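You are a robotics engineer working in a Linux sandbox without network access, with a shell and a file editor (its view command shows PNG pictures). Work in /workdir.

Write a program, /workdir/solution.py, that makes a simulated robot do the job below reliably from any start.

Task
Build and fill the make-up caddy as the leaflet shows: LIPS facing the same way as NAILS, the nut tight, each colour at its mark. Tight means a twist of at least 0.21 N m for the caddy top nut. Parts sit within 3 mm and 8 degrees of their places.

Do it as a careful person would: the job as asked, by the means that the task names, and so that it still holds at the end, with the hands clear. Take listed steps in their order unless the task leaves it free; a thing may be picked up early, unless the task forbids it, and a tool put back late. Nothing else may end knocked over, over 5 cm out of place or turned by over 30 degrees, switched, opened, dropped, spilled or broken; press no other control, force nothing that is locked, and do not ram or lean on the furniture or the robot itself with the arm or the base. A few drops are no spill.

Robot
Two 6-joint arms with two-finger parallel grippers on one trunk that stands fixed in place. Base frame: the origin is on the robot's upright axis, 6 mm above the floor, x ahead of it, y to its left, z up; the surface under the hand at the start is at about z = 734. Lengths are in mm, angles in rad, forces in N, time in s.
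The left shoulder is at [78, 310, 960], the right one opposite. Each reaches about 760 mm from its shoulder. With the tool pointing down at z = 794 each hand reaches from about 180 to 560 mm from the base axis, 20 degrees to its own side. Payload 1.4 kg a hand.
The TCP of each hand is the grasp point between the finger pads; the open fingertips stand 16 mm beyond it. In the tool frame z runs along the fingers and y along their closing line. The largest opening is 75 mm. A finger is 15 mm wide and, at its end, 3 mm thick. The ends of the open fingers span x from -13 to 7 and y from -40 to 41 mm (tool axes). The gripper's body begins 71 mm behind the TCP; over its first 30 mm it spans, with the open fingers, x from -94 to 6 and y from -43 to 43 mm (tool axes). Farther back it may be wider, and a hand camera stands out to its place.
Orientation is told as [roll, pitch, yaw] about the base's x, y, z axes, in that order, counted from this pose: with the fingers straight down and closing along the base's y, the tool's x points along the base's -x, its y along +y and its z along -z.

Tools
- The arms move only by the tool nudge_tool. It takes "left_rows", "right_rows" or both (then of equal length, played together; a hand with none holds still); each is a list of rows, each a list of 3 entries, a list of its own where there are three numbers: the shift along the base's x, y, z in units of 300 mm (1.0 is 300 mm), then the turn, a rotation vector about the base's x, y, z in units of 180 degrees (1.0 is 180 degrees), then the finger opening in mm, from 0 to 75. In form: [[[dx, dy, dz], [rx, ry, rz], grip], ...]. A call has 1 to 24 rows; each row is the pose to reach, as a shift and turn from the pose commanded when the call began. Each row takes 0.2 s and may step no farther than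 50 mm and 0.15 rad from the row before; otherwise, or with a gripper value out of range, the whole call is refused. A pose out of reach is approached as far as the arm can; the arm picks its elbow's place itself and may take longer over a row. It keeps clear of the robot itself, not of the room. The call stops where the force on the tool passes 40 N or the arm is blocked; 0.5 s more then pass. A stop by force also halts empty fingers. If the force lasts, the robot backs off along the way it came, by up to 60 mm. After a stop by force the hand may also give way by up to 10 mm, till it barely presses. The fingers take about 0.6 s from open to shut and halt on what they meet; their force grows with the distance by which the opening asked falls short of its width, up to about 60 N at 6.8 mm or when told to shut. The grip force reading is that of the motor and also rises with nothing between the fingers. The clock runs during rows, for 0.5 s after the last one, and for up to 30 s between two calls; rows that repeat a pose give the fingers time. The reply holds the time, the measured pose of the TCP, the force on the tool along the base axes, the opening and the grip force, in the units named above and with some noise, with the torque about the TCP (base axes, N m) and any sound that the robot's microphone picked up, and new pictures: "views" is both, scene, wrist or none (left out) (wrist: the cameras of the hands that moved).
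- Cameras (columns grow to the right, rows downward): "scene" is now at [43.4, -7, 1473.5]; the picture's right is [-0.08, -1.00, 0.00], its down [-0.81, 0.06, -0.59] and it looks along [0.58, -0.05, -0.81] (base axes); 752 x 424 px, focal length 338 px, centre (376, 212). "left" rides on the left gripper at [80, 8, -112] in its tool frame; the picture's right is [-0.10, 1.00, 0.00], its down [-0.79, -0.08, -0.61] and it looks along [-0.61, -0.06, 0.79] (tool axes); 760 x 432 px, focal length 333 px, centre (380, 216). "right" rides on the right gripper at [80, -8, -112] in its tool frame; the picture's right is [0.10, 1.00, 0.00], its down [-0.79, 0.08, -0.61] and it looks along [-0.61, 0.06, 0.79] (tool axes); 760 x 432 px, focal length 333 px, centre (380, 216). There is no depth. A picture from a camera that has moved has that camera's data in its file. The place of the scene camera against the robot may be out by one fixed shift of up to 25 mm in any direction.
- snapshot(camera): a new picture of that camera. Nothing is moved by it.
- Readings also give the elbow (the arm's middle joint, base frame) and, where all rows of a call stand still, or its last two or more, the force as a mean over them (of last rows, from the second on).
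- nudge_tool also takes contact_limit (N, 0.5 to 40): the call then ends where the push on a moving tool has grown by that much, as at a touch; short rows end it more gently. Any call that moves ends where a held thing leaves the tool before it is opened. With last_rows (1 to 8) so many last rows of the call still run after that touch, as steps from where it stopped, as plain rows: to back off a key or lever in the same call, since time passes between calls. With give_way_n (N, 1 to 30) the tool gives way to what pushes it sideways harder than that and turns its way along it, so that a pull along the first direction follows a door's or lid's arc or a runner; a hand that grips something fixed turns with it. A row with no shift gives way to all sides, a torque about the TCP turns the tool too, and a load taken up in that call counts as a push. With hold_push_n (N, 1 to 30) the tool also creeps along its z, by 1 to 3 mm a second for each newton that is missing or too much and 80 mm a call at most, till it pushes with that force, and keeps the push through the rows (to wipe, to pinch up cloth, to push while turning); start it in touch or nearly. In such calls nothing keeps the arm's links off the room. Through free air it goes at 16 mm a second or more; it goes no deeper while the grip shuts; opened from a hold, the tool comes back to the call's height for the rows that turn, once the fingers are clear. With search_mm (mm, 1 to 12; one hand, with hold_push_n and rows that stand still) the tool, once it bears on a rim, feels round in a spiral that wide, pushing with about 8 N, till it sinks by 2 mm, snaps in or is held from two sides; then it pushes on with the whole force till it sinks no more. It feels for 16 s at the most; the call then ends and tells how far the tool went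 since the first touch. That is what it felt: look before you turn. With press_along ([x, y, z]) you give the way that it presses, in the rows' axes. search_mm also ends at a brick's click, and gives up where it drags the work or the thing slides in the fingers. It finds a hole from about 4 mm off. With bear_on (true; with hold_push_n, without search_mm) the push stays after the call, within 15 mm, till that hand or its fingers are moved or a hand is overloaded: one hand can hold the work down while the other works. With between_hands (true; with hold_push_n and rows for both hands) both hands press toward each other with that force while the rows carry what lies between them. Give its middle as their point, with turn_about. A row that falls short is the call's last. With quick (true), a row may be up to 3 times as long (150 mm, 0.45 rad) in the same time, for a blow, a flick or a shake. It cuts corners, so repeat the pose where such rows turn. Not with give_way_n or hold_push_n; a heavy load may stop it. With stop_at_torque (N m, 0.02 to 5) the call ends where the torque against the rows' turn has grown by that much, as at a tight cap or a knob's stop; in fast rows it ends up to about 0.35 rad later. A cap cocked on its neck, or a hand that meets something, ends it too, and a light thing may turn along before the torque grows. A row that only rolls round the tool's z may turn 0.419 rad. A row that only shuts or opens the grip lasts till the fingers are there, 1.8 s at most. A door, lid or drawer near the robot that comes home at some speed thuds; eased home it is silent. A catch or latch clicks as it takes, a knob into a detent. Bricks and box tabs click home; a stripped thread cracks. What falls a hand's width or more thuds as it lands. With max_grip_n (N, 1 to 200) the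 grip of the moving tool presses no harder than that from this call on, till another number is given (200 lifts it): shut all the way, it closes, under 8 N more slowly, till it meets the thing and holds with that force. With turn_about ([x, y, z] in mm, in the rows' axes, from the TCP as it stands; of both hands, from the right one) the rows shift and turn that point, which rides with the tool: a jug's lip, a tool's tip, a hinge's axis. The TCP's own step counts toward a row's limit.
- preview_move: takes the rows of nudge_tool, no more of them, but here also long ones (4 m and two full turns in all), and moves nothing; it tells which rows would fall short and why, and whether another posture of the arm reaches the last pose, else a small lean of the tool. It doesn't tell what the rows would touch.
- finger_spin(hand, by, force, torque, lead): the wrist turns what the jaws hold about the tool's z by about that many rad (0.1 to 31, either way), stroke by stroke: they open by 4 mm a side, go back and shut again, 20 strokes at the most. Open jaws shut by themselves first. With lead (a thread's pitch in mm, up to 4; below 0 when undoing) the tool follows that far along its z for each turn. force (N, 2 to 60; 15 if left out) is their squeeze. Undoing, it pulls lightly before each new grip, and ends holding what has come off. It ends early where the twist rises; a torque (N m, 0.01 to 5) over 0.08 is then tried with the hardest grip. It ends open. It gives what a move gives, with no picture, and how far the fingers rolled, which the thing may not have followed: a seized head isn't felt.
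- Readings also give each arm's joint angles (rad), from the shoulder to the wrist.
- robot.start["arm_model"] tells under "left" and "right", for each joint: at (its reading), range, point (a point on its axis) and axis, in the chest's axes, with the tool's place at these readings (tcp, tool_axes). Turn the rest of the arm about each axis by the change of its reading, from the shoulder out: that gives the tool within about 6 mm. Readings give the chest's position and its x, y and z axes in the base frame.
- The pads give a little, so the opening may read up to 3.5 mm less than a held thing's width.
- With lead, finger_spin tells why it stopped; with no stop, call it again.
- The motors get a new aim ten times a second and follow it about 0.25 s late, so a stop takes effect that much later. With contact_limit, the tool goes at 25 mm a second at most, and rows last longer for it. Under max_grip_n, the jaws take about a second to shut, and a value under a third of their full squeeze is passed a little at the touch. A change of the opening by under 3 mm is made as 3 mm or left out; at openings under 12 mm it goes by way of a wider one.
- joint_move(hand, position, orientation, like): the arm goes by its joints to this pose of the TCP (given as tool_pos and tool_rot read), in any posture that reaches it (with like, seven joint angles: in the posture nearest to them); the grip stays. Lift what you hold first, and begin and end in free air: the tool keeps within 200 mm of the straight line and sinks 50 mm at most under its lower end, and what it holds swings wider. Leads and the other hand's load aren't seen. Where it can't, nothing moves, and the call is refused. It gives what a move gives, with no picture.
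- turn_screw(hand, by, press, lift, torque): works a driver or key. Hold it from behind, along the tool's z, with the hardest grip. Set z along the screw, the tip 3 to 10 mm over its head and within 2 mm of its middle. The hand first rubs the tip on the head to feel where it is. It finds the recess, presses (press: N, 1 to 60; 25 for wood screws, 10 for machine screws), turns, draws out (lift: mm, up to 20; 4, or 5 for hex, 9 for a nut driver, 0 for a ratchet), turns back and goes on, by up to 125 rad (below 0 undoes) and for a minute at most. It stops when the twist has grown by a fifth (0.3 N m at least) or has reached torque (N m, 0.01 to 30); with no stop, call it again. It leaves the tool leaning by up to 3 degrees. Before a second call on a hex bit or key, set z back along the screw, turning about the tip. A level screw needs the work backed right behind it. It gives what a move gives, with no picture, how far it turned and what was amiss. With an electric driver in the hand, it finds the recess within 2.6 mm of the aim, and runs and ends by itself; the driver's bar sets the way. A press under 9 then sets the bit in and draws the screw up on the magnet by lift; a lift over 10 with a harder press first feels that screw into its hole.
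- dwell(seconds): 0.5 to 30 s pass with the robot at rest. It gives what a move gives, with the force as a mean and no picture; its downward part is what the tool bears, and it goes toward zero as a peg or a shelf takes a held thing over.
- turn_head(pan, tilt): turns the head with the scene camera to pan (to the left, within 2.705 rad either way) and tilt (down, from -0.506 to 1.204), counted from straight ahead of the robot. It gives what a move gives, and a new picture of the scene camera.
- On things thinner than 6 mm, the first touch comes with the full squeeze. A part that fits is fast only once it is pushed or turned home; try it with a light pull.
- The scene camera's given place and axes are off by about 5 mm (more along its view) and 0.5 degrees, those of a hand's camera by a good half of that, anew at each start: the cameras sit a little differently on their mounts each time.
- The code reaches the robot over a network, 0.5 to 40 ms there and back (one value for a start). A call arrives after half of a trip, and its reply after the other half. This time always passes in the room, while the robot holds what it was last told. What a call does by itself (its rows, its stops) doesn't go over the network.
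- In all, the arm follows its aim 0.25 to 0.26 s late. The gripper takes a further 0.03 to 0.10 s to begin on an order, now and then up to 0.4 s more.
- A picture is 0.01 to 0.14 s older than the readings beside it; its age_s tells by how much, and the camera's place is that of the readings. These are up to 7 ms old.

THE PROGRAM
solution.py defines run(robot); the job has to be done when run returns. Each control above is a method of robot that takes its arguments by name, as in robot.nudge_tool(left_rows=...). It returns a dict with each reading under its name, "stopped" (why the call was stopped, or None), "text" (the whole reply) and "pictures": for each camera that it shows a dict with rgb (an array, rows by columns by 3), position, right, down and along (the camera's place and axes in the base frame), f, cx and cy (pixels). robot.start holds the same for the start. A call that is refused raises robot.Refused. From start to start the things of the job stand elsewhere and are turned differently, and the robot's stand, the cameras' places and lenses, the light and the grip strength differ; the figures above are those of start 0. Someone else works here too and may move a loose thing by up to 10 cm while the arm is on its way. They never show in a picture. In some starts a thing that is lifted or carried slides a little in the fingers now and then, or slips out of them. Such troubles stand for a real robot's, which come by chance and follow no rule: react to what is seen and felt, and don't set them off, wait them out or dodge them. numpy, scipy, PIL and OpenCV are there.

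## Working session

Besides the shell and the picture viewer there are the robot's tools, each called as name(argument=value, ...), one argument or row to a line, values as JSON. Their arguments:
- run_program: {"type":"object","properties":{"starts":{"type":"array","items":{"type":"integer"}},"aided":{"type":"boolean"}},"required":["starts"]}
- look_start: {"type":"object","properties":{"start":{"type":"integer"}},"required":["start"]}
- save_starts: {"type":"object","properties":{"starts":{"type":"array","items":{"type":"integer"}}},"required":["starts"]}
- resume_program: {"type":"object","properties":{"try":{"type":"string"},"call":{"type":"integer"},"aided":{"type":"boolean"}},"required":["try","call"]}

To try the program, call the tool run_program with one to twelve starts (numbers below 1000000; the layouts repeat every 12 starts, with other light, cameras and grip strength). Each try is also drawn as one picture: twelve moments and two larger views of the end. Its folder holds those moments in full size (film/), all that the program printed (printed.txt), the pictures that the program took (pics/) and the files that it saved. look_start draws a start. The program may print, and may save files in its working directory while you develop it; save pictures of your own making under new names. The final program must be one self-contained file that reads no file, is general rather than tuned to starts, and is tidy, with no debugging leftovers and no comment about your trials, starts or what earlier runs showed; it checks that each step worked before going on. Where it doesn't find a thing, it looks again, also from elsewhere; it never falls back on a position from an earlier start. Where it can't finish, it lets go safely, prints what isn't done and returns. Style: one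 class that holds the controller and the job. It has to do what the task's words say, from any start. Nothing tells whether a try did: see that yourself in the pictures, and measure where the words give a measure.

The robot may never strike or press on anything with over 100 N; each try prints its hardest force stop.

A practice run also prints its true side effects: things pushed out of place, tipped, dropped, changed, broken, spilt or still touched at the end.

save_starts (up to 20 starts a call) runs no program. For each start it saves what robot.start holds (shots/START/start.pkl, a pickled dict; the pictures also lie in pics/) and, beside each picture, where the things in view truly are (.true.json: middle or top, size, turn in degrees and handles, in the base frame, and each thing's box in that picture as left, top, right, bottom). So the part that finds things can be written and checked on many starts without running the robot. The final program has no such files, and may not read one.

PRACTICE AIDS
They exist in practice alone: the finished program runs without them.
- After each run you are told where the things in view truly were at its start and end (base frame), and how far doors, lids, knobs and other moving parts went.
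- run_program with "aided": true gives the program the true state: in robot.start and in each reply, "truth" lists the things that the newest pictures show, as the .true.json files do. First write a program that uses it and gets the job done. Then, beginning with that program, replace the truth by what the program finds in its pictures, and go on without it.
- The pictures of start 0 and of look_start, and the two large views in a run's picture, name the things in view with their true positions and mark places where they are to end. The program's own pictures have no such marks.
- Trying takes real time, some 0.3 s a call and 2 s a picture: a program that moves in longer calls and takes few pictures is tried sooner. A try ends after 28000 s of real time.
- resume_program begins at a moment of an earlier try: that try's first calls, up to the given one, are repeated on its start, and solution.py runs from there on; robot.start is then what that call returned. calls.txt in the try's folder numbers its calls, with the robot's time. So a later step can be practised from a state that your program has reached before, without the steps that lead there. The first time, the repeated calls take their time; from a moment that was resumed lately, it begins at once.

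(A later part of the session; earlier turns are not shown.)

```bash
cd /workdir; cat dev/src/p6.py dev/src/p7.py dev/src/p8.py dev/src/p9.py
```

```text
    # ------------------------------------------------------------ fine moves

    def commands_for(self, arm, poses):
        commands = [None if pose is None else self.solve(arm, pose, 0.0) for pose in poses]
        if any(q is None for q in commands):
            raise RuntimeError("a place is out of reach")
        return commands

    def push(self, arm, point, force, twist=0.0):
        """What must be added to the command for the tool to bear on a point with a force and a twist about z."""
        wrench = adjoint(arm.shoulder.pose).T @ np.r_[force, np.cross(point, force) + 1000 * twist * UP]
        return wrench @ arm_jacobian(arm.side, self.true_joints(arm)) / 1000 / JOINT_STIFFNESS

    def glide(self, arm, poses, step=6.0):
        """Moves slowly through poses, leading each joint by its friction."""
        path = [arm.q + arm.droop]
        for q in self.commands_for(arm, poses):
            path += self.ramp(arm, path[-1], q, step)
        lead = JOINT_FRICTION * np.tanh((path[-1] - path[0]) / 0.005)
        commands = self.ramp(arm, arm.command, path[1] + lead, 20) + [q + lead for q in path[2:] + path[-1:] * 2]
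        return self.play(arm, commands + path[-1:])

    def shake(self, arm, command, strength=2.2, rows=16):
        """Comes to rest on a command with a fading shake, which frees the joints of their friction."""
        swings = [strength * (1 - i / rows) * (-1) ** (i // 2) for i in range(rows + 1)]
        commands = [command + swing * TREMBLE for swing in swings]
        return self.play(arm, self.ramp(arm, arm.command, commands[0], 25) + commands[1:])

    def settle(self, arm, pose, tolerance, tries=2):
        """Brings the tool to a nearby pose as exactly as the readings tell."""
        for _ in range(tries):
            miss = to_twist(inverse(pose) @ self.pose(arm.tool))
            if norm(miss * [1, 1, 0.6, 60, 60, 60]) < tolerance:
                return
            self.shake(arm, *self.commands_for(arm, [pose]))
            arm.droop = np.clip(0.3 * arm.droop + 0.7 * (arm.command - arm.q), -0.05, 0.05)

    def work(self, arm, point, stages, twist=0.0):
        """Goes through stages (tool pose, force on point, rows), trembling to keep the joints free."""
        path = [arm.command]
        for pose, force, rows in stages:
            goal = self.commands_for(arm, [pose])[0] + self.push(arm, point, force, twist)
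            goal = np.clip(goal, JOINT_RANGE[0] + 0.012, JOINT_RANGE[1] - 0.012)
            path += list(np.linspace(path[-1], goal, 1 + max(rows, len(self.ramp(arm, path[-1], goal, 20))))[1:])
        return self.play(arm, [q + (-1) ** (i // 2) * TREMBLE for i, q in enumerate(path[1:-1])] + path[-1:])

    def column(self, arm, pose, heights):
        """Poses straight over a pose, leaned where the reach requires it."""
        return [self.leaned(arm, shift(z=height) @ pose, margin=0.03) for height in heights]

    def rise(self, arm, height):
        return self.glide(arm, self.column(arm, self.pose(arm.tool), np.linspace(0, height, 6)[1:]), 9)

    def relax(self, arm):
        """Commands the arm to where it is, so that it bears on nothing."""
        self.play(arm, self.ramp(arm, arm.command, arm.q, 8))

    # ------------------------------------------------------------ taking and letting go

    def top_of(self, thing):
        return apply(self.pose(thing), thing.shape.coarse.points)[:, Z].max()

    def headroom(self, arm, pose, thing):
        """How far the tool must rise from a pose for the fingers to be over a thing."""
        return self.top_of(thing) + 14 - apply(pose, hand_balls(arm.side, 40)[:48, :3])[:, Z].min()

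    def nearest_arm(self, point):
        return min(self.arms, key=lambda arm: norm(point - arm.shoulder.pose[:3, 3]))

    def has_moved(self, thing, before, limit):
        points = thing.shape.coarse.points if thing is not self.nut else thing.shape.centre[None]
        return not thing.found or norm(apply(self.pose(thing), points) - apply(before, points), axis=1).max() > limit

    def take(self, arm, thing, grasp):
        """Goes over a thing, looks again, lowers the hand and grips. Tells whether it is held."""
        self.engage(arm)
        self.grip(arm, grasp.opening)
        before, (pose, _) = self.pose(thing), self.grasp_pose(arm, thing, self.pose(thing) @ grasp.pose, 0.08)
        height = self.headroom(arm, pose, thing)
        if not self.travel(arm, *self.column(arm, pose, [height + 10])):
            return False
        for heights, tolerance, tries in (([height], 2.0, 2), (np.linspace(height, 12 * is_snug(grasp), 6)[1:], 2.5, 4)):
            self.look(arm)
            pose, _ = self.grasp_pose(arm, thing, self.pose(thing) @ grasp.pose, 0.0)
            if pose is None or self.has_moved(thing, before, 10):
                return False
            poses = self.column(arm, pose, heights)
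            self.glide(arm, poses)
            self.settle(arm, poses[-1], tolerance, tries)
        self.look(arm)
        if self.has_moved(thing, before, 12):
            self.rise(arm, height)
            return False
        if is_snug(grasp):
            self.straddle(arm, self.pose(thing) @ grasp.pose)
        self.clasp(arm, thing, grasp)
        if not self.holds(arm):
            self.release(arm, self.table, before, grasp.opening, 5)
        return arm.held is thing

    def straddle(self, arm, pose):
        """Lowers the fingers round a flat thing that all but fills them: first one, which nudges its edge."""
        tip, outward = apply(pose, np.array([0, 37.5, 15])), pose[:3, Y]
        rolled = turn_about(tip, 0.14 * np.cross(UP, outward)) @ pose
        self.work(arm, tip, [(shift(*3 * outward + 8 * UP) @ rolled, 0 * UP, 8), (shift(*3 * outward) @ rolled, -1.2 * UP, 10),
                             (shift(*-2.5 * outward) @ rolled, -0.6 * UP - 0.5 * outward, 12)])
        self.work(arm, pose[:3, 3], [(shift(*-2.5 * outward) @ pose, -1.5 * UP - 0.5 * outward, 14)])

    def clasp(self, arm, thing, grasp):
        """Shuts the fingers on a thing, which centres it between them."""
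        arm.held, arm.grasp = thing, grasp
        self.rehang(thing, arm.tool)
        self.grip(arm, 0)
        thing.pose = shift(y=-(thing.pose @ grasp.pose)[Y, 3]) @ thing.pose
        self.loosen(thing, spread([0.7, 0.5, 0.7, 0.02, 0.015, 0.02], grasp.pose))

    @staticmethod
    def holds(arm):
        return abs(arm.gap - arm.grasp.width + 1) < 3.2

    def release(self, arm, holder, pose, opening, doubt):
        """Lets go of the held thing, which is then near pose on holder, and lifts the hand clear."""
        thing = arm.held
        self.relax(arm)
        self.unclasp(arm, holder, pose, opening, doubt)
        if is_snug(arm.grasp):
            self.glide(arm, [self.pose(arm.tool) @ shift(z=-16)], 3)
        arm.droop = np.zeros(6)
        self.rise(arm, self.headroom(arm, self.pose(arm.tool), thing))

    def unclasp(self, arm, holder, pose, opening, doubt):
        thing, arm.held = arm.held, None
        self.grip(arm, opening)
        rise, lean = (0.5, 0.003) if holder is self.table else (2.0, 0.02)
        self.put(thing, holder, pose, spread([doubt, doubt, rise, lean, lean, 0.02 + 2 * doubt / thing.shape.size]))
        thing.area = pose[:3, 3], 170

    # ------------------------------------------------------------ the base

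    def drag_route(self, place):
        """Places along which the base can slide to place past the trays, or None."""
        pose = self.pose(self.base)
        boxes = self.obstacles(without=self.riders(self.base))
        rim = shape_balls(self.base.shape)[self.base.shape.coarse.points[:, Z] < 3] + [0, 0, 10, 0]
        start, routes = pose[:2, 3], []
        for via in [start + (place - start) / 2] + [start + r * way for r in (50, 100, 150) for way in ring(1, corners=24)]:
            route = np.vstack([np.linspace(a, b, 2 + int(norm(b - a) / 22))[1:] for a, b in ((start, via), (via, place))])
            room = np.array([box_distance(boxes, shift(*point - start) @ pose, rim, 28) for point in route])
            if min(room) > min(5.0, box_distance(boxes, pose, rim) - 1):
                routes.append((norm(via - start) + norm(place - via) + 0.3 * np.sum((28 - room) ** 2), route))
        return min(routes, key=lambda route: route[0])[1] if routes else None

    def slide_base(self, poses):
        """Slides the base by its post through poses, bearing part of its weight. Tells whether it got hold of it."""
        riders = self.riders(self.base)
        way = self.plan(self.picks(self.base), poses[-1:], self.obstacles(without=riders))
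        if way.cost == math.inf or not self.take(way.arm, self.base, way.grasp):
            return False
        arm, pull = way.arm, np.zeros(3)
        hold = inverse(poses[0]) @ self.pose(arm.tool)
        for goal in poses[1:] + poses[-1:] * 2:
            aim = self.leaned(arm, goal @ hold, margin=0.0, most=3)
            if aim is None or not self.work(arm, goal[:3, 3], [(aim, np.r_[pull[:2], 2.1 + 0.4 * len(riders)], 5)], pull[2]):
                break
            now = self.pose(arm.tool) @ inverse(hold)
            pull += np.r_[0.2 * (goal[:2, 3] - now[:2, 3]), 5 * wrap(yaw_of(goal) - yaw_of(now))]
            pull = np.clip(pull, [-10, -10, -1], [10, 10, 1])
        post = self.pose(arm.tool) @ inverse(hold) @ shift(z=hold[Z, 3])
        self.release(arm, self.table, self.on_table(post), 45, 5)
        self.point_at(arm, self.place_of(self.base), 190)
        self.look(arm)
        return True

    def bring_base(self):
        """Slides the base within reach of both hands and turns it to suit the work. Tells whether it moved."""
        before = self.pose(self.base)
        for _ in range(8 if self.tier.parent is not self.base else 0):
            self.locate(self.base)
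            pose = self.pose(self.base)
            route = self.work_route()
            if route is not None:
                self.slide_base([pose] + [shift(*point - pose[:2, 3]) @ pose for point in route])
                continue
            angle = self.best_turn([step for step in self.steps if not step.done])
            if abs(angle) < 5 * DEG:
                break
            angle /= math.ceil(abs(angle) / (100 * DEG))
            self.slide_base([pose @ turn(Z, part) for part in np.linspace(0, angle, 2 + int(abs(angle) / 0.25))])
        return self.has_moved(self.base, before, 10)

    def locate(self, thing):
        """Makes sure that a thing's place is known, if need be by a search with either hand."""
        if not (thing.found if thing is self.base else self.is_certain(thing)):
            arm = self.nearest_arm(thing.area[0])
            if not self.search(arm, [thing]) and not self.search(self.other(arm), [thing]):
                raise RuntimeError(f"the {thing.name} was not found again")


    # ------------------------------------------------------------ putting parts in

    def offset(self, step):
        """The twist from the nearest of a step's seats to its part."""
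        pose = self.relative(step.holder, step.thing)
        return min((to_twist(inverse(seat) @ pose) for seat in step.seats), key=lambda twist: norm(twist[3:]))

    def is_near(self, step, aside, above):
        offset = self.offset(step)
        return norm(offset[:2]) < aside and -4 < offset[Z] < above and norm(offset[3:5]) < 7 * DEG

    def entry(self, step, seat, *where):
        """The tool's pose that has the held part in an entry pose."""
        return self.pose(step.holder) @ seat @ entry_pose(step.thing.kind, *where) @ inverse(step.thing.pose)

    def watch(self, arm, both=False):
        """Looks at the held part and at the base."""
        if not self.holds(arm):
            raise RuntimeError("it slipped out of the fingers")
        self.loosen(arm.held, spread([0.2, 0.1, 0.2, 0.004, 0.008, 0.004], arm.grasp.pose))
        self.loosen(self.base, spread([0.3, 0.3, 0, 0, 0, 0.003]))
        for each in [arm, self.other(arm)][:1 + both]:
            self.look(each)

    def lift(self, arm):
        self.rise(arm, 30)
        self.watch(arm)

    def approach(self, arm, pose):
        """Stops high over a tool pose for a look. A divider is turned so that the other hand sees its face."""
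        eye, boxes, flat = inverse(self.pose(self.other(arm).camera)), self.obstacles(arm), arm.held in self.dividers
        height = max(map(self.top_of, self.riders(self.base))) + 12 - (pose @ arm.held.pose)[Z, 3]
        for yaw in (0, 30, -30, 50, -50, 75, -75) if height > 15 else ():
            high = self.leaned(arm, shift(z=height) @ turn_about(pose[:3, 3], yaw * DEG * UP) @ pose)
            if (high is not None and not (flat and edge_on(eye @ high @ arm.held.pose, 0.45))
                    and box_distance(boxes, high, self.load_balls(arm)) > 5):
                self.travel(arm, high)
                self.watch(arm, both=flat)
                return

    def hover(self, arm, step, seat, signs, tolerance):
        """Brings the held part just over the mouth of its seat. Tells whether it got there."""
        self.locate(self.base)
        self.engage(arm)
        depth, before = ENTRIES[step.thing.kind][0], self.pose(self.base)
        self.approach(arm, self.entry(step, seat, signs, depth + 32))
        if self.has_moved(self.base, before, 12):
            return False
        arrived = self.travel(arm, self.leaned(arm, self.entry(step, seat, signs, depth + 32, 0, 1), margin=0.03))
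        self.watch(arm, both=True)
        if not arrived or self.has_moved(self.base, before, 12):
            return False
        self.glide(arm, [self.entry(step, seat, signs, depth + 6, 1, 1)])
        for _ in range(3):
            self.settle(arm, self.entry(step, seat, signs, depth + 5, 1, 1), tolerance)
            self.watch(arm)
            aim = self.entry(step, seat, signs, depth + 5, 1, 1) @ step.thing.pose
            if norm(self.place_of(step.thing)[:2] - aim[:2, 3]) < tolerance:
                break
        return self.base.found

    def press_home(self, arm, step, seat, force):
        """Presses the held part down into its seat, rocking it all round."""
        pose, point = self.entry(step, seat, (0, 0), 0), self.place_of(step.thing)
        stages = [(pose, np.r_[way, -force], 4) for way in ring(1.5, corners=4)]
        self.work(arm, point, stages + [(pose, -force * UP, 4), (pose, -2 * UP, 4)])

    def insert(self, arm, step, seat):
        """Leads a corner of the held part into its seat, rights it, presses it home and lets go if it sits."""
        depth, corner, _, _, nudge = ENTRIES[step.thing.kind]
        for attempt in range(6):
            corners = self.corners(arm, step.thing.kind, self.pose(step.holder) @ seat, inverse(step.thing.pose),
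                                   arm.gap, self.obstacles())
            signs = np.array(corners[attempt % len(corners)][1])
            if not self.hover(arm, step, seat, signs, 1.5):
                continue
            axes = self.pose(step.holder) @ seat
            aside = axes[:3, :2] @ (signs * nudge)
            stages = [((depth - 3, 1, 1), -1.2 * UP, 10), ((depth - 4, 0, 1), aside - 1.5 * UP, 14),
                      ((depth - 6, 0, 0), aside - 2 * UP, 14), ((0, 0, 0), -3 * UP, 10)]
            self.work(arm, apply(axes, np.r_[signs * corner, depth]),
                      [(self.entry(step, seat, signs, *place), force, rows) for place, force, rows in stages])
            for force, aside, above in ((6, 2.5, 2.2), (14, 3.5, 5.5)):
                if self.is_near(step, 5, depth - 3):
                    self.press_home(arm, step, seat, force)
                self.watch(arm)
                if self.is_near(step, aside, above):
                    self.release(arm, step.holder, self.pose(step.holder) @ seat, arm.grasp.width + 10, 0.4)
                    return True
                if not self.is_near(step, 4, depth - 3):
                    break
            self.relax(arm)
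            self.rise(arm, depth + 15 - self.offset(step)[Z])
        return False

    # ------------------------------------------------------------ the nut

    def orbit(self, arm, pose):
        """Commands that carry a tool pose clockwise round the post, as far as the wrist allows."""
        post = self.pose(self.base)
        middle = self.heading(arm, post[:3, 3]) - yaw_of(pose @ DOWN)
        commands = [self.solve(arm, post @ turn(Z, middle + angle) @ inverse(post) @ pose, 0.1)
                    for angle in np.linspace(1.7, -1.7, 25)]
        runs = [list(run) for lacking, run in groupby(commands, lambda q: q is None) if not lacking]
        if max(map(len, runs), default=0) < 5:
            raise RuntimeError("the post is out of reach")
        return np.array(max(runs, key=len))

    def start_nut(self, arm, step):
        """Sets the held nut on the stud. Tells whether it sank onto the thread."""
        for _ in range(6):
            first = self.tool_at(arm, self.orbit(arm, self.entry(step, step.seats[0], (0, 0), 15))[0])
            seat = shift(z=NUT_SEAT) @ turn(Z, yaw_of(inverse(self.pose(self.base)) @ first @ self.nut.pose))
            if not self.hover(arm, step, seat, (0, 0), 1.2):
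                continue
            for sway in ([(0, 0)] * 3, ring(1, corners=6)):
                pose = self.entry(step, seat, (0, 0), 8)
                self.work(arm, self.place_of(self.nut), [(pose, np.r_[way, -1.5], 4) for way in [*sway, (0, 0)]])
                self.watch(arm)
                if self.is_near(step, 2.5, 10):
                    return True
            self.rise(arm, 15)
        return False

    def resists(self, arm):
        """Twists the nut with about 0.55 N m, leaning on it so that the base holds. Tells whether it stood."""
        pose, place = self.tool_at(arm, arm.q + arm.droop), self.place_of(self.nut)
        goal, = self.commands_for(arm, [turn_about(place, -0.085 * UP) @ pose])
        self.play(arm, list(np.linspace(arm.command, goal + self.push(arm, place, -5 * UP), 6)[[1, 2, 3, 4, 5, 5]]))
        return self.holds(arm) and abs(arm.command[5] - arm.q[5]) > 0.056

    def stroke(self, arm, step, commands):
        """Turns the held nut along commands. Tells whether it came tight."""
        commands = commands + self.push(arm, self.place_of(self.nut), -2 * UP)
        while len(commands) > 1 and self.holds(arm):
            rows = self.ramp(arm, arm.command, commands[1], 44) + list(commands[2:])
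            ran = self.play(arm, rows[:24], stop_at_torque=0.33)
            if self.holds(arm) and (not ran or self.offset(step)[Z] < 1.5) and self.resists(arm):
                return True
            commands = commands[len(commands) if ran else 1 + norm(commands - arm.q, axis=1).argmin():]
        return False

    def tighten(self, arm, step):
        """Turns the held nut down, stroke by stroke, and lets go. Tells whether it came tight."""
        upright = grasps("nut")[0]
        commands = self.orbit(arm, self.entry(step, step.seats[0], (0, 0), self.offset(step)[Z]))
        for strokes_left in range(40, -1, -1):
            tight = self.stroke(arm, step, commands)
            on_post = self.pose(self.base) @ shift(z=NUT_SEAT + np.clip(self.offset(step)[Z], 0, 8))
            if tight or not strokes_left:
                self.release(arm, self.base, on_post, 46, 0.3)
                self.loosen(self.base, spread([3, 3, 0, 0, 0, 0.15]))
                return tight
            self.unclasp(arm, self.base, on_post, 46, 0.3)
            commands = self.orbit(arm, on_post @ upright.pose)
            back = commands[:1 + norm(commands - arm.q, axis=1).argmin():2][::-1]
            self.play(arm, self.ramp(arm, arm.command, back[0], 40) + list(back[1:]), quick=True)
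            self.shake(arm, back[-1], 2.0, 8)
            self.look(arm)
            if not self.base.found:
                self.rise(arm, 40)
                return False
            commands = self.orbit(arm, self.pose(self.base) @ shift(z=self.nut.pose[Z, 3]) @ upright.pose)
            spin = turn(Z, yaw_of(self.relative(self.nut, arm.tool) @ DOWN))
            self.clasp(arm, self.nut, Record(pose=spin @ upright.pose, width=upright.width))
            if not self.holds(arm):
                raise RuntimeError("it came off the post")

    # ------------------------------------------------------------ setbacks

    def free_spots(self, thing, stances):
        """Poses for a thing on bare table, clear of the base's turning circle, the handiest first."""
        radius, boxes, table = thing.shape.size / 2 + 5, self.obstacles(without=[thing]), self.pose(self.table)
        disc = np.c_[level(np.vstack([ring(radius), ring(radius / 2)]), 12), np.zeros(32)]
        left, right = (self.place_of(tray)[Y] for tray in self.trays)
        spots = [table @ shift(x, y) for x, y in product(range(280, 601, 40), np.arange(right, left, 40))]
        spots = [spot for spot in spots if box_distance(boxes, spot, disc) > 11
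                 and norm(spot[:3, 3] - self.place_of(self.base)) > 150 + radius]
        spots.sort(key=lambda spot: 0.3 * norm(spot[:3, 3] - self.place_of(thing))
                   + min(abs(norm(spot[:2, 3] - arm.shoulder.pose[:2, 3]) - 380) for arm in self.arms))
        rests = [shift(*-apply(stance, thing.shape.centre)[:2]) @ resting(thing.shape, stance) for stance in stances]
        return [spot @ turn(Z, yaw * DEG) @ rest
                for spot, yaw, rest in product(spots[:8] + spots[8:32:3], range(0, 360, 20), rests)]

    def landing(self, thing, spot, hold):
        """The tool's pose for letting go at a spot. The nut may tip the last bit, which keeps the hand off the table."""
        pose = spot @ hold
        if thing is self.nut and tilt_of(pose @ DOWN) > 30 * DEG:
            righting = 13 * DEG * unit(np.cross(UP, pose[:3, Z]))
            return shift(z=2) @ turn_about(apply(spot, thing.shape.centre), righting) @ pose
        return pose

    def landings(self, arm, thing, hold, width, spots):
        """The spots where a thing can be let go from a hold, as (cost, number), the best first."""
        boxes, poses = self.obstacles(without=[thing]), [self.landing(thing, spot, hold) for spot in spots]
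        costs = [(self.effort(arm, pose, boxes, min(width + 12, 75)) + 2 * k / len(spots), k) for k, pose in enumerate(poses)
                 if pose[Z, Z] < -0.35 and self.solve(arm, shift(z=30) @ pose, 0.1) is not None]
        return sorted(entry for entry in costs if entry[0] < math.inf)

    def set_down(self, arm, spots):
        """Puts the held thing down on the handiest of the spots. Tells whether one was in reach."""
        thing = arm.held
        options = self.landings(arm, thing, inverse(thing.pose), arm.gap, spots)
        if not options:
            return False
        spot = spots[options[0][1]]

        def over(height):
            return self.column(arm, self.landing(thing, spot, inverse(thing.pose)), [height])[0]

        self.engage(arm)
        self.travel(arm, over(25))
        self.watch(arm)
        self.glide(arm, [over(6)])
        self.settle(arm, over(6), 1.5)
        self.watch(arm)
        self.work(arm, spot[:3, 3], [(over(0), -1.8 * UP, 14)])
        self.release(arm, self.table, spot, arm.grasp.width + 12, 2)
        thing.found = False
        return True

    def lose(self, thing):
        """Notes that a thing has fallen somewhere near its last place."""
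        thing.area = self.place_of(thing), 220
        thing.found = thing.known = False
        self.put(thing, self.table, self.pose(thing), spread(np.zeros(6)))

    def free_hands(self):
        for arm in self.arms:
            thing = arm.held
            if thing and not self.holds(arm):
                arm.held = None
                self.lose(thing)
            elif thing and not any(self.set_down(arm, self.free_spots(thing, stances))
                                   for stances in ([IDENTITY], lying(thing.kind))):
                raise RuntimeError("there is no place to set it down")

    def helps(self, step, spot):
        """Whether a step's part could go from a spot into its seat, or at least be stood up if it lies there."""
        picks = self.picks(step.thing, spot)
        if has_fallen(spot):
            return sum(tilt_of(grasp.pose @ DOWN) < 63 * DEG for _, _, grasp in picks) > 2
        goals = [self.pose(step.holder) @ seat for seat in step.seats]
        return self.plan(picks, goals, self.obstacles(without=[step.thing]), step.thing.kind).cost < 2 * AWKWARD

    def restage(self, step, picks):
        """Moves a part to where it can be taken in a better way. Tells whether there is such a place."""
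        thing = step.thing
        for stances in ([IDENTITY], lying(thing.kind)):
            spots, ways = self.free_spots(thing, stances), {}
            options = ([(cost + more, number, arm, grasp)
                        for more, number in self.landings(arm, thing, grasp.pose, grasp.width, spots)]
                       for cost, arm, grasp in picks)
            for _, number, arm, grasp in sorted(sum(islice(filter(None, options), 25), []), key=lambda way: way[0]):
                ways.setdefault(number, (arm, grasp))
            for number, (arm, grasp) in islice(ways.items(), 100):
                if self.helps(step, spots[number]):
                    if self.take(arm, thing, grasp):
                        self.lift(arm)
                        self.set_down(arm, spots[number:number + 1])
                    return True
        return False

    # ------------------------------------------------------------ the job

    def sits(self, step):
        """Checks by eye that a part is in its seat; if it is not seen there at all, it counts as fallen."""
        thing, arm, seen = step.thing, next(arm for arm in self.arms if arm.busy), False
        for eye, yaw in ((arm, None), (self.other(arm), None), (arm, 0), (arm, 60), (arm, -60)):
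            if yaw is None or self.point_at(arm, self.place_of(thing), 170, yaw * DEG):
                self.loosen(thing, spread([1, 1, 2, 0.04, 0.04, 0.02]) * (yaw is not None))
                self.look(eye)
                self.locate(self.base)
                seen |= self.in_sight(thing)
                if (self.in_sight(thing) and self.is_near(step, 2.5, 2.8)
                        and not (thing in self.dividers and edge_on(thing.fit.pose))):
                    return True
        if not seen:
            self.lose(thing)
        return False

    def attempt(self, step, last):
        """Tries a step once, or prepares it. Tells whether the step is done."""
        thing = step.thing
        self.free_hands()
        self.locate(self.base)
        self.locate(thing)
        picks = self.picks(thing)
        goals = [self.pose(step.holder) @ seat for seat in step.seats]
        way = self.plan(picks, goals, self.obstacles(without=[thing]), thing.kind)
        if not picks:
            raise RuntimeError("it cannot be taken where it is")
        if way.cost > picks[0][0] + AWKWARD and not (last or has_fallen(self.pose(thing))) and self.bring_base():
            return False
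        if way.cost > 3 * AWKWARD and self.restage(step, picks):
            return False
        if way.cost == math.inf:
            raise RuntimeError("no grip suits both its place and its seat")
        on_post = thing is self.nut and thing.parent is self.base
        if not self.take(way.arm, thing, way.grasp):
            return False
        if not on_post:
            self.lift(way.arm)
        if thing is self.nut:
            return (on_post or self.start_nut(way.arm, step)) and self.tighten(way.arm, step) and self.sits(step)
        return self.insert(way.arm, step, step.seats[way.goal]) and self.sits(step)

    def complete(self, step):
        for count in range(16):
            try:
                step.done = self.attempt(step, count % 4 == 3)
            except RuntimeError as trouble:
                print(f"Setback with the {step.thing.name}: {trouble}.")
            if step.done:
                return
        raise RuntimeError(f"the {step.thing.name} could not be put in")

    def run(self):
        try:
            self.survey()
            self.steps = self.list_steps()
            self.bring_base()
            for step in self.steps:
                self.complete(step)
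            print("The caddy is built and filled.")
        except (RuntimeError, self.robot.Refused) as trouble:
            missing = ", ".join(step.thing.name for step in self.steps if not step.done)
            print(f"Stopped: {trouble}. Not done: {missing or 'all steps'}.")
        try:
            self.free_hands()
            for arm in self.arms:
                if arm.busy:
                    self.park(arm)
        except (RuntimeError, self.robot.Refused) as trouble:
            print(f"The hands could not be cleared: {trouble}.")


def run(robot):
    CaddyBuilder(robot).run()
```

```bash
cd /workdir; cat dev/src/wrap.py dev/x4.py dev/rp.py dev/w.sh dev/o.sh; cat dev/ed.py; ls runs | tail -30
```

```text
# ======== development wrapper
import pickle, time, traceback, copy
np.set_printoptions(precision=1, suppress=True, linewidth=200)
OUT = open('out.txt', 'w', buffering=1)
class Tap:
    def __init__(s, robot):
        s._r = robot; s.start = robot.start if len(robot.start.get('pictures') or ()) == 3 else pickle.load(open('/workdir/shots/0/start.pkl', 'rb')); s.Refused = robot.Refused; s.n = 0; s.log = []; s.t = 0; s.truth = robot.start.get('truth'); s.last = robot.start
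    def __getattr__(s, name):
        def f(**k):
            s.n += 1
            r = getattr(s._r, name)(**k); s.t = r.get('t', s.t)
            if r.get('pictures'): s.truth = r.get('truth'); s.pic = list(r['pictures'].values())[0]
            else: s.last = r
            s.log.append((s.n, name, k, {a: b for a, b in r.items() if a not in ('pictures',)}))
            odd = {a: b for a, b in r.items() if b and not (a.startswith(('left_', 'right_', 'chest', 'head', 'stops so', 'stopped in')) or 'joints allow' in a or a in ('text', 't', 'pictures', 'truth'))}
            if odd: print(f'!! {s.n} {name}', str(odd)[:300], file=OUT)
            return r
        return f
class Dev(CaddyBuilder):
    def __init__(s, robot):
        s.events = []; super().__init__(Tap(robot)); s.t0 = time.process_time()
    def state(s):
        sh = {id(t.shape): t.kind for t in s.things}
        return copy.deepcopy({k: v for k, v in s.__dict__.items() if k not in ('robot', 'events')}, sh)
    def say(s, *a):
        print(f'[{s.robot.n} t{s.robot.t:.0f}]', *a, file=OUT)
    def picture(s, arm=None):
        v = super().picture(arm); v.n = s.robot.n
        s.events.append(('pic', v.n, v.camera.name, {k: x for k, x in s.robot.pic.items() if k != 'rgb'}, s.state(), s.robot.truth))
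        return v
    def measure(s, view, frame, shape, colour, blockers, start=None):
        e = s.relative(view.camera, frame); f = super().measure(view, frame, shape, colour, blockers, start)
        l = outline(view, shape, f.pose if f else e, blockers)
        s.events.append(('fit', view.n, frame.name, f and f.quality, l.pixels.astype(np.float32)))
        if f:
            d = to_twist(inverse(e @ shift(*shape.centre)) @ f.pose @ shift(*shape.centre))
            s.say(f'  . {view.camera.name[0]} {frame.name:16s} q{f.quality:.2f} e{f.edges:.2f} p{f.paint:.2f} sh{f.share:.2f} s{f.surprise:.1f} d{norm(d[:3]):.1f} r{norm(d[3:]) / DEG:.1f}', '' if f.quality > GOOD_FIT else 'BAD')
        return f
    def hunt(s, view, thing, *a, **k):
        thing.fit = None; r = super().hunt(view, thing, *a, **k); thing.fit and s.say('hunt', thing.name, r, thing.fit and round(thing.fit.quality, 2), s.show(thing) if r else ''); return r
    def err(s, arm, pose):
        P = s.pose(arm.tool); return f'{P[:3, 3] - pose[:3, 3]} {to_twist(P @ inverse(pose))[3:] / DEG}'
    def glide(s, arm, poses, *a, **k):
        r = super().glide(arm, poses, *a, **k); s.say('  glide', s.err(arm, poses[-1])); return r
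    def shake(s, arm, command, *a, **k):
        P = s.tool_at(arm, command); r = super().shake(arm, command, *a, **k); s.say('  shake', s.err(arm, P), (arm.command - arm.q) * 1e3); return r
    def take(s, arm, thing, grasp):
        s.say('TAKE', thing.name, arm.name, s.show(thing), 'tilt', round(180 - tilt_of(grasp.pose) / DEG), grasp.pose[:3, 3]); r = super().take(arm, thing, grasp); s.say('TOOK', r, arm.gap, arm.q); return r
    def show(s, t):
        P = s.pose(t); return f'{P[:3, 3]} yaw {yaw_of(P) / DEG:.1f} tilt {tilt_of(P) / DEG:.1f}'
def run(robot):
    d = Dev(robot); w0 = time.strftime('%X')
    try: d.run()
    except Exception: print(traceback.format_exc())
    finally:
        d.events.append(('end', d.robot.n, d.state())); d.say('cpu', round(time.process_time() - d.t0), w0, time.strftime('%X'))
        pickle.dump((d.events, d.robot.log), open('log.pkl', 'wb'))
def _off(s, st): e = s.offset(st); return f'{e[:3]} {e[3:] / DEG}'
def _wrap(name, after=None, before=None):
    def f(s, *a, **k):
        before and before(s, *a, **k); r = getattr(CaddyBuilder, name)(s, *a, **k); after and after(s, r, *a, **k); return r
    setattr(Dev, name, f)
def _cur(s): return next((x for x in getattr(s, 'steps', []) if not x.done), None)
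_wrap('watch', lambda s, r, arm, both=False: s.say('WATCH', _off(s, _cur(s)), 'inhand', to_twist(arm.held.pose @ arm.grasp.pose) * [1, 1, 1, 57, 57, 57], arm.gap))
_wrap('work', lambda s, r, arm, *a: s.say('WORK', r, _off(s, _cur(s)) if arm.held is not s.base else (s.err(arm, a[1][0][0]), a[1][0][1], round(a[2], 2)), 'F', s.robot.last[arm.name + '_contact_force']))
_wrap('hover', None, lambda s, arm, st, seat, signs, tol: s.say('HOVER', st.thing.name, signs))
_wrap('insert', lambda s, r, arm, st, seat: s.say('INSERTED', st.thing.name, r))
def _allow(s, view, arm):
    c = np.trace(s.covariance); CaddyBuilder.allow_for_slip(s, view, arm)
    if np.trace(s.covariance) > c: s.say('UPSET', arm.held.name, view.camera.name)
Dev.allow_for_slip = _allow
def resume(s, run, n):
    ev = pickle.load(open(f'/workdir/runs/{run}/log.pkl', 'rb'))[0]; sh = {t.kind: t.shape for t in s.things}
    st = ev[-1][2] if n == ev[-1][1] else [e for e in ev if e[0] == 'pic' and e[1] == n][0][4]
    s.__dict__.update(st); s.robot.n = n; s.t0 = time.process_time()
    for t in s.things: t.shape = sh[t.kind]
    s.fences = [fences(s.pose(t), a.side) for a, t in zip(s.arms, s.trays)]
_wrap('sits', lambda s, r, st: s.say('SITS', st.thing.name, r, st.thing.fit and round(st.thing.fit.quality, 2), _off(s, st)))
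_wrap('resists', lambda s, r, arm: s.say('RESISTS', r, s.robot.last[arm.name + '_ft_torque'], (arm.command - arm.q) * 1e3, arm.gap))
_wrap('stroke', lambda s, r, arm, st, c: s.say('STROKE', r, len(c), s.robot.last[arm.name + '_ft_torque'], round((arm.command - arm.q)[5] * 1e3), s.offset(st)[:3]))
_wrap('best_turn', lambda s, r, steps: s.say('TURN', round(r / DEG), s.show(s.base), np.array(s.dbg[2])))
_wrap('check_ends', lambda s, r, v, t: s.say('  ends', t.name, round(t.ends), s.pose(t)[:3, 2]))
_wrap('lose', None, lambda s, t: s.say('LOST', t.name, s.show(t)))
_wrap('restage', lambda s, r, *a: s.say('RESTAGED', r), lambda s, st, p: s.say('RESTAGE', st.thing.name, len(p)))
_wrap('set_down', None, lambda s, arm, sp: s.say('SETDOWN', arm.held.name))
_wrap('survey', lambda s, r: s.say('SURVEYED'))
def _attempt(s, st, last):
    try: return CaddyBuilder.attempt(s, st, last)
    except Exception as e: s.say('SETBACK', st.thing.name, e, [f.name for f in traceback.extract_tb(e.__traceback__) if f.name != 'f'][2:]); raise
Dev.attempt = _attempt


# ======== drop harness
_play = Dev.play
def _hplay(s, arm, commands, **o):
    if not (getattr(s, 'dropping', 0) and arm.held): return _play(s, arm, commands, **o)
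    s.dropping = 0; k = max(2, int(len(commands) * s.rnd.uniform(.1, 1))); s.say('DROP', arm.held.name, k, len(commands))
    _play(s, arm, commands[:max(0, k - 8)]); raw = s.robot._r.nudge_tool
    def opened(**a):
        for row in a[arm.name + '_rows'][-2:]: row[2] = min(75, arm.grasp.width + 12)
        return raw(**a)
    real = s.robot._r; s.robot._r = Record(nudge_tool=opened); _play(s, arm, commands[max(0, k - 8):k]); s.robot._r = real
    s.grip(arm, 0); return False
Dev.play = _hplay
def _travel(s, arm, pose, *a, **k):
    if not hasattr(s, 'rnd'):
        s.rnd = np.random.default_rng(int(abs(s.robot.start['pictures']['left']['rgb'][::9, ::9].astype(int).sum()))); s.victims = VICTIMS(s.rnd)
    if arm.held and s.steps:
        i = [st.thing.index.start for st in s.steps].index(arm.held.index.start)
        if i in s.victims: s.victims.remove(i); s.dropping = 1
    return CaddyBuilder.travel(s, arm, pose, *a, **k)
Dev.travel = _travel
def _complete(s, st):
    try: CaddyBuilder.complete(s, st)
    except RuntimeError as e:
        print('GAVE UP', st.thing.name); s.say('GAVEUP', st.thing.name); st.done = True; st.thing.area = None
        if st.thing is s.tier: raise
Dev.complete = _complete
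VICTIMS = lambda r: [r.integers(0, 4), r.integers(4, 8), 9, r.integers(10, 13), r.integers(13, 16)]
"""offline replay helpers: from rp import *; d,view=restore('009_start0',21); view=advance(d,23)"""
import sys,glob,json,io,os;sys.path.insert(0,'/workdir/dev')
os.environ['OMP_NUM_THREADS']='1';os.environ['OPENBLAS_NUM_THREADS']='1'
os.system('cd /workdir; cat dev/src/p[0-9].py dev/src/wrap.py > /tmp/all%d.py'%os.getpid())
exec(compile(open('/tmp/all%d.py'%os.getpid()).read().replace("OUT = open('out.txt', 'w', buffering=1)","OUT = sys.stdout"),'/tmp/all%d.py'%os.getpid(),'exec'))
from mont import mont,picfile
SH=dict(base=base_shape(),tray=tray_shape(),divider=divider_shape(),tier=tier_shape(),nut=nut_shape(),lipstick=lipstick_shape(),varnish=varnish_shape())
@lru_cache(2)
def load(run): return pickle.load(open(f'/workdir/runs/{run}/log.pkl','rb'))
def pics(run): return {e[1]:e for e in load(run)[0] if e[0]=='pic'}
def mk(run,st,n,quiet):
    d=Dev.__new__(Dev);d.__dict__.update(copy.deepcopy(st));d.events=[];d.robot=Record(n=n,t=0,truth=None);d.runname=run
    for t in d.things: t.shape=SH[t.kind];t.__dict__.setdefault("ends",math.inf)
    d.state=lambda:None
    if quiet: d.say=lambda *a:None
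    return d
def getview(d,e):
    pic=dict(e[3],rgb=cv2.imread(picfile('/workdir/runs/'+d.runname,e[1]))[:,:,::-1]);d.robot.n=e[1];d.robot.pic=pic;d.robot.snapshot=lambda camera:{'pictures':{camera:pic}}
    return d.picture({'left':d.arms[0],'right':d.arms[1]}.get(e[2]))
def restore(run,n=None,quiet=False):
    if n is None: return mk(run,load(run)[0][-1][2],0,quiet)
    e=pics(run)[n];d=mk(run,e[4],n,quiet);return d,getview(d,e)
def advance(d,n):
    e=pics(d.runname)[n]
    for k,name,a,r in load(d.runname)[1]:
        if d.robot.n<k<n: d.read(r,d.arms["right_rows" in a])
    for a,b in zip(d.arms,e[4]['arms']): a.command=b.command;a.opening=b.opening
    return getview(d,e)
def truth(start):
    T={}
    for f in glob.glob(f'/workdir/shots/{start%12}/pics/*.true.json')+glob.glob(f'/workdir/runs/00[389]_start{start%12}/pics/*.true.json'):
        for t in json.load(open(f))['things']: T[t['name'],round(t['centre'][0]/8) if 'divider' in t['name'] else 0]=t
    return list(T.values())
def draw(d,view,things=None,k=2,crop=None,poses=()):
    im=cv2.resize(np.ascontiguousarray(d.robot.pic['rgb'][:,:,::-1]),None,fx=k,fy=k,interpolation=cv2.INTER_CUBIC)
    for t,P in [(t,d.relative(view.camera,t)) for t in (d.things if things is None else things) if t.found]+list(poses):
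        for p in outline(view,t.shape,P,d.blockers(view,t)).pixels: cv2.circle(im,tuple(int(x) for x in (p+.5)*k),1,(0,255,0),-1)
    if crop: im=im[crop[1]*k:crop[3]*k,crop[0]*k:crop[2]*k]
    return im
#!/bin/bash
# w.sh run from to [pattern]
awk -v a=$2 -v b=$3 '{n=($1=="!!")?$2:substr($1,2); if (n+0>=a && n+0<=b) print}' /workdir/runs/$1/out.txt | grep -E "${4:-^!!|\] [A-Zh]}" | sed -E 's/ t[0-9]+\]/]/; s/ +/ /g; s/\[ /[/g; s/ \]/]/g' | cut -c1-${W:-150}
#!/bin/bash
# o.sh run pattern
grep -E "$2" /workdir/runs/$1/out.txt | sed -E 's/ t[0-9]+\]/]/; s/ +/ /g; s/\[ /[/g; s/ \]/]/g'
import re
def sub(f,a,b,n=1):
    p='/workdir/dev/src/'+f+'.py';s=open(p).read();assert s.count(a)>=1,(f,'MISSING',a[:80]);assert n==0 or s.count(a)==n,(f,s.count(a),a[:80]);open(p,'w').write(s.replace(a,b))
def fn(f,new):
    """replace the def with the same name and indent"""
    p='/workdir/dev/src/'+f+'.py';s=open(p).read();new=new.strip('\n');m=re.match(r'( *)def (\w+)\(',new);ind,name=m.groups()
    a=re.search(r'^'+ind+'def '+name+r'\(',s,re.M).start();e=re.compile(r'\n+(?= {0,%d}[^ \n])|\n*\Z'%len(ind)).search(s,a+1).start()
    open(p,'w').write(s[:a]+new+s[e:])
def rm(f,name,ind='    '):
    p='/workdir/dev/src/'+f+'.py';s=open(p).read()
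    a=re.search(r'^'+ind+'def '+name+r'\(',s,re.M).start();e=re.compile(r'\n+(?= {0,%d}[^ \n])|\n*\Z'%len(ind)).search(s,a+1).end()
    open(p,'w').write(s[:a]+s[e:])
019_start42
019_start43
019_start44
019_start45
019_start46
019_start47
020_start36
020_start37
020_start38
020_start39
020_start40
020_start41
020_start42
020_start43
020_start44
020_start45
020_start46
020_start47
021_start48
021_start49
021_start50
021_start51
021_start52
021_start53
021_start54
021_start55
021_start56
021_start57
021_start58
021_start59
```

```bash
cd /workdir; cat dev/t9.py | head -40; for s in 48 49 50 51; do echo "== $s"; dev/o.sh 021_start$s 'DROP|LOST|RESTAGE|SETDOWN|SETBACK|GAVEUP' | awk '{k=$0; sub(/^\[[0-9]+\]/,"",k); if (k!=p) print; p=k}' | cut -c1-130; done; ls runs/021_start48
```

```text
import sys; sys.path.insert(0,'/workdir/dev')
from rp import *
def top(d,ax=None):
    im=np.full((420,600,3),255,np.uint8)
    px=lambda p:(int(300-p[1]/2),int(420-p[0]/2))
    for pose,boxes in [(IDENTITY,ROBOT_BOXES[:1])]+d.fences+[(d.pose(t),t.shape.boxes) for t in d.things if t.known]:
        for b in boxes:
            c=apply(pose,level(rectangle(2*b[3],2*b[4],b[0],b[1]),b[2]));cv2.polylines(im,[np.array([px(p) for p in c])],1,(0,0,0),1)
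    return im,px
if __name__=='__main__':
  ims=[]
  for k in range(12):
    run=f'020_start{36+k}';n=min(n for n,e in pics(run).items() if e[4]['steps']);d,v=restore(run,n,True);im,px=top(d)
    e=restore(run,None,True);p=e.place_of(e.base);cv2.circle(im,px(p),70,(0,0,255));cv2.putText(im,f'{k} {p[:2].round()}',(5,20),0,.6,(0,0,255));ims.append(cv2.resize(im,None,fx=.66,fy=.66,interpolation=cv2.INTER_AREA))
  cv2.imwrite('/workdir/v/a.png',np.vstack([np.hstack(ims[i:i+4]) for i in (0,4,8)]))
== 48
[149] DROP divider 16 22
[152] SETBACK divider it slipped out of the fingers ['insert', 'hover', 'approach', 'watch']
[152] LOST divider [344.8 102.2 857.4] yaw 155.8 tilt 9.1
[167] SETBACK divider it cannot be taken where it is []
[197] RESTAGE divider 4
[213] RESTAGED True
[213] RESTAGE divider 2
[217] RESTAGED True
[217] SETBACK divider it cannot be taken where it is []
[217] GAVEUP divider
[359] DROP yellow varnish 14 19
[362] SETBACK yellow varnish it slipped out of the fingers ['insert', 'hover', 'approach', 'watch']
[362] LOST yellow varnish [368. -97.3 864.] yaw 178.4 tilt 5.3
[367] RESTAGE yellow varnish 6
[379] SETDOWN yellow varnish
[389] RESTAGED True
[395] RESTAGE yellow varnish 41
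[409] SETDOWN yellow varnish
[419] RESTAGED True
[534] DROP nut 3 12
[536] SETBACK nut it slipped out of the fingers ['start_nut', 'hover', 'watch']
[536] LOST nut [521.5 181.4 803.5] yaw 12.8 tilt 0.4
[547] RESTAGE nut 32
[558] SETDOWN nut
[568] RESTAGED True
[740] DROP red lipstick 3 24
[742] SETBACK red lipstick it slipped out of the fingers ['insert', 'hover', 'approach', 'watch']
[742] LOST red lipstick [454.2 -346.2 863.1] yaw -1.3 tilt 1.7
[747] RESTAGE red lipstick 51
[757] SETDOWN red lipstick
[768] RESTAGED True
[846] DROP pink lipstick 13 27
[849] SETBACK pink lipstick it slipped out of the fingers ['insert', 'hover', 'approach', 'watch']
[849] LOST pink lipstick [451.8 -232.2 982.5] yaw 39.3 tilt 3.0
[858] RESTAGE pink lipstick 157
[870] SETDOWN pink lipstick
[881] RESTAGED True
== 49
[210] DROP divider 6 14
[212] SETBACK divider it slipped out of the fingers ['insert', 'hover', 'approach', 'watch']
[212] LOST divider [511.9 -106.5 890.2] yaw -111.4 tilt 1.1
[231] RESTAGE divider 13
[231] RESTAGED False
[231] SETBACK divider no grip suits both its place and its seat []
[231] RESTAGE divider 13
[231] RESTAGED False
[231] SETBACK divider no grip suits both its place and its seat []
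[231] RESTAGE divider 13
[231] RESTAGED False
[231] SETBACK divider no grip suits both its place and its seat []
[231] RESTAGE divider 13
[231] RESTAGED False
[231] SETBACK divider no grip suits both its place and its seat []
[231] RESTAGE divider 13
[231] RESTAGED False
[231] SETBACK divider no grip suits both its place and its seat []
[231] RESTAGE divider 13
[231] RESTAGED False
[231] SETBACK divider no grip suits both its place and its seat []
[231] RESTAGE divider 13
[231] RESTAGED False
[231] SETBACK divider no grip suits both its place and its seat []
[231] RESTAGE divider 13
[231] RESTAGED False
[231] SETBACK divider no grip suits both its place and its seat []
[231] RESTAGE divider 13
[231] RESTAGED False
[231] SETBACK divider no grip suits both its place and its seat []
[231] RESTAGE divider 13
[231] RESTAGED False
[231] SETBACK divider no grip suits both its place and its seat []
[231] RESTAGE divider 13
[231] RESTAGED False
[231] SETBACK divider no grip suits both its place and its seat []
[231] RESTAGE divider 13
[231] RESTAGED False
[231] SETBACK divider no grip suits both its place and its seat []
[231] RESTAGE divider 13
[231] RESTAGED False
[231] SETBACK divider no grip suits both its place and its seat []
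[231] RESTAGE divider 13
[231] RESTAGED False
[231] SETBACK divider no grip suits both its place and its seat []
[231] RESTAGE divider 13
[231] RESTAGED False
[231] SETBACK divider no grip suits both its place and its seat []
[231] GAVEUP divider
[333] DROP teal varnish 17 29
[336] SETBACK teal varnish it slipped out of the fingers ['insert', 'hover', 'approach', 'watch']
[336] LOST teal varnish [336.2 -369.3 883.8] yaw -172.8 tilt 13.3
[341] SETBACK teal varnish it cannot be taken where it is []
[341] GAVEUP teal varnish
[389] DROP nut 12 27
[392] SETBACK nut it slipped out of the fingers ['start_nut', 'hover', 'watch']
[392] LOST nut [392.3 -99.8 872.5] yaw 86.6 tilt 1.0
[397] SETBACK nut it cannot be taken where it is []
[397] GAVEUP nut
[464] DROP red lipstick 8 23
[466] SETBACK red lipstick it slipped out of the fingers ['insert', 'hover', 'approach', 'watch']
[466] LOST red lipstick [344.4 -446.7 940.7] yaw 86.1 tilt 1.1
[481] SETBACK red lipstick it cannot be taken where it is []
[481] GAVEUP red lipstick
[491] DROP orange lipstick 3 16
[493] SETBACK orange lipstick it slipped out of the fingers ['insert', 'hover', 'approach', 'watch']
[493] LOST orange lipstick [411. -403.3 808.8] yaw 89.6 tilt 2.5
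== 50
[168] SETBACK divider it cannot be taken where it is []
[168] GAVEUP divider
[254] DROP blue varnish 8 17
[256] SETBACK blue varnish it slipped out of the fingers ['insert', 'hover', 'approach', 'watch']
[256] LOST blue varnish [623.7 -177. 835.3] yaw 56.6 tilt 5.6
[261] SETBACK blue varnish it cannot be taken where it is []
[261] GAVEUP blue varnish
[423] DROP nut 5 12
[425] SETBACK nut it slipped out of the fingers ['start_nut', 'hover', 'watch']
[425] LOST nut [447.7 200.2 814.] yaw 13.3 tilt 1.0
[452] RESTAGE nut 41
[463] SETDOWN nut
[473] RESTAGED True
[663] DROP red lipstick 4 10
[665] SETBACK red lipstick it slipped out of the fingers ['insert', 'hover', 'approach', 'watch']
[665] LOST red lipstick [483. -120.4 816.] yaw 13.7 tilt 1.9
[819] DROP beige lipstick 7 19
[821] SETBACK beige lipstick it slipped out of the fingers ['insert', 'hover', 'approach', 'watch']
[821] LOST beige lipstick [558.5 -206.4 914.4] yaw 7.8 tilt 2.2
[828] RESTAGE beige lipstick 263
[833] SETBACK beige lipstick a place is out of reach ['restage', 'take', 'take', 'settle', 'commands_for']
[833] RESTAGE beige lipstick 245
[849] SETDOWN beige lipstick
[849] RESTAGED True
[849] SETDOWN beige lipstick
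[849] SETBACK beige lipstick there is no place to set it down ['free_hands']
[849] SETDOWN beige lipstick
[849] SETBACK beige lipstick there is no place to set it down ['free_hands']
[849] SETDOWN beige lipstick
[849] SETBACK beige lipstick there is no place to set it down ['free_hands']
[849] SETDOWN beige lipstick
[849] SETBACK beige lipstick there is no place to set it down ['free_hands']
[849] SETDOWN beige lipstick
[849] SETBACK beige lipstick there is no place to set it down ['free_hands']
[849] SETDOWN beige lipstick
[849] SETBACK beige lipstick there is no place to set it down ['free_hands']
[849] SETDOWN beige lipstick
[849] SETBACK beige lipstick there is no place to set it down ['free_hands']
[849] SETDOWN beige lipstick
[849] SETBACK beige lipstick there is no place to set it down ['free_hands']
[849] SETDOWN beige lipstick
[849] SETBACK beige lipstick there is no place to set it down ['free_hands']
[849] SETDOWN beige lipstick
[849] SETBACK beige lipstick there is no place to set it down ['free_hands']
[849] SETDOWN beige lipstick
[849] SETBACK beige lipstick there is no place to set it down ['free_hands']
[849] SETDOWN beige lipstick
[849] SETBACK beige lipstick there is no place to set it down ['free_hands']
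[849] SETDOWN beige lipstick
[849] SETBACK beige lipstick there is no place to set it down ['free_hands']
[849] GAVEUP beige lipstick
[849] SETDOWN beige lipstick
== 51
[139] DROP divider 8 17
[141] SETBACK divider it slipped out of the fingers ['insert', 'hover', 'approach', 'watch']
[141] LOST divider [453.1 159.5 822.1] yaw -34.8 tilt 7.6
[148] RESTAGE divider 12
[162] SETDOWN divider
[173] RESTAGED True
[179] RESTAGE divider 109
[196] RESTAGED True
[196] RESTAGE divider 106
[199] RESTAGED True
[202] RESTAGE divider 78
[218] SETDOWN divider
[228] RESTAGED True
[361] DROP green varnish 17 20
[364] SETBACK green varnish it slipped out of the fingers ['insert', 'hover', 'approach', 'watch']
[364] LOST green varnish [349.4 -80.9 874.6] yaw -172.0 tilt 2.2
[369] SETBACK green varnish it cannot be taken where it is []
[369] GAVEUP green varnish
[509] SETBACK nut it cannot be taken where it is []
[509] GAVEUP nut
[548] DROP purple lipstick 8 17
[550] SETBACK purple lipstick it slipped out of the fingers ['insert', 'hover', 'approach', 'watch']
[550] LOST purple lipstick [486.3 -249.8 867.6] yaw 7.0 tilt 2.1
[561] SETBACK purple lipstick it cannot be taken where it is []
[561] GAVEUP purple lipstick
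[629] DROP pink lipstick 10 26
[632] SETBACK pink lipstick it slipped out of the fingers ['insert', 'hover', 'approach', 'watch']
[632] LOST pink lipstick [464. -311.1 988.2] yaw 21.1 tilt 7.7
[639] RESTAGE pink lipstick 44
[651] SETDOWN pink lipstick
[661] RESTAGED True
[666] RESTAGE pink lipstick 213
[679] SETDOWN pink lipstick
[689] RESTAGED True
[694] RESTAGE pink lipstick 80
[704] SETDOWN pink lipstick
[715] RESTAGED True
[722] SETBACK pink lipstick it cannot be taken where it is []
[722] GAVEUP pink lipstick
calls.txt
film
film.png
log.pkl
out.txt
pics
printed.txt
solution.py
```

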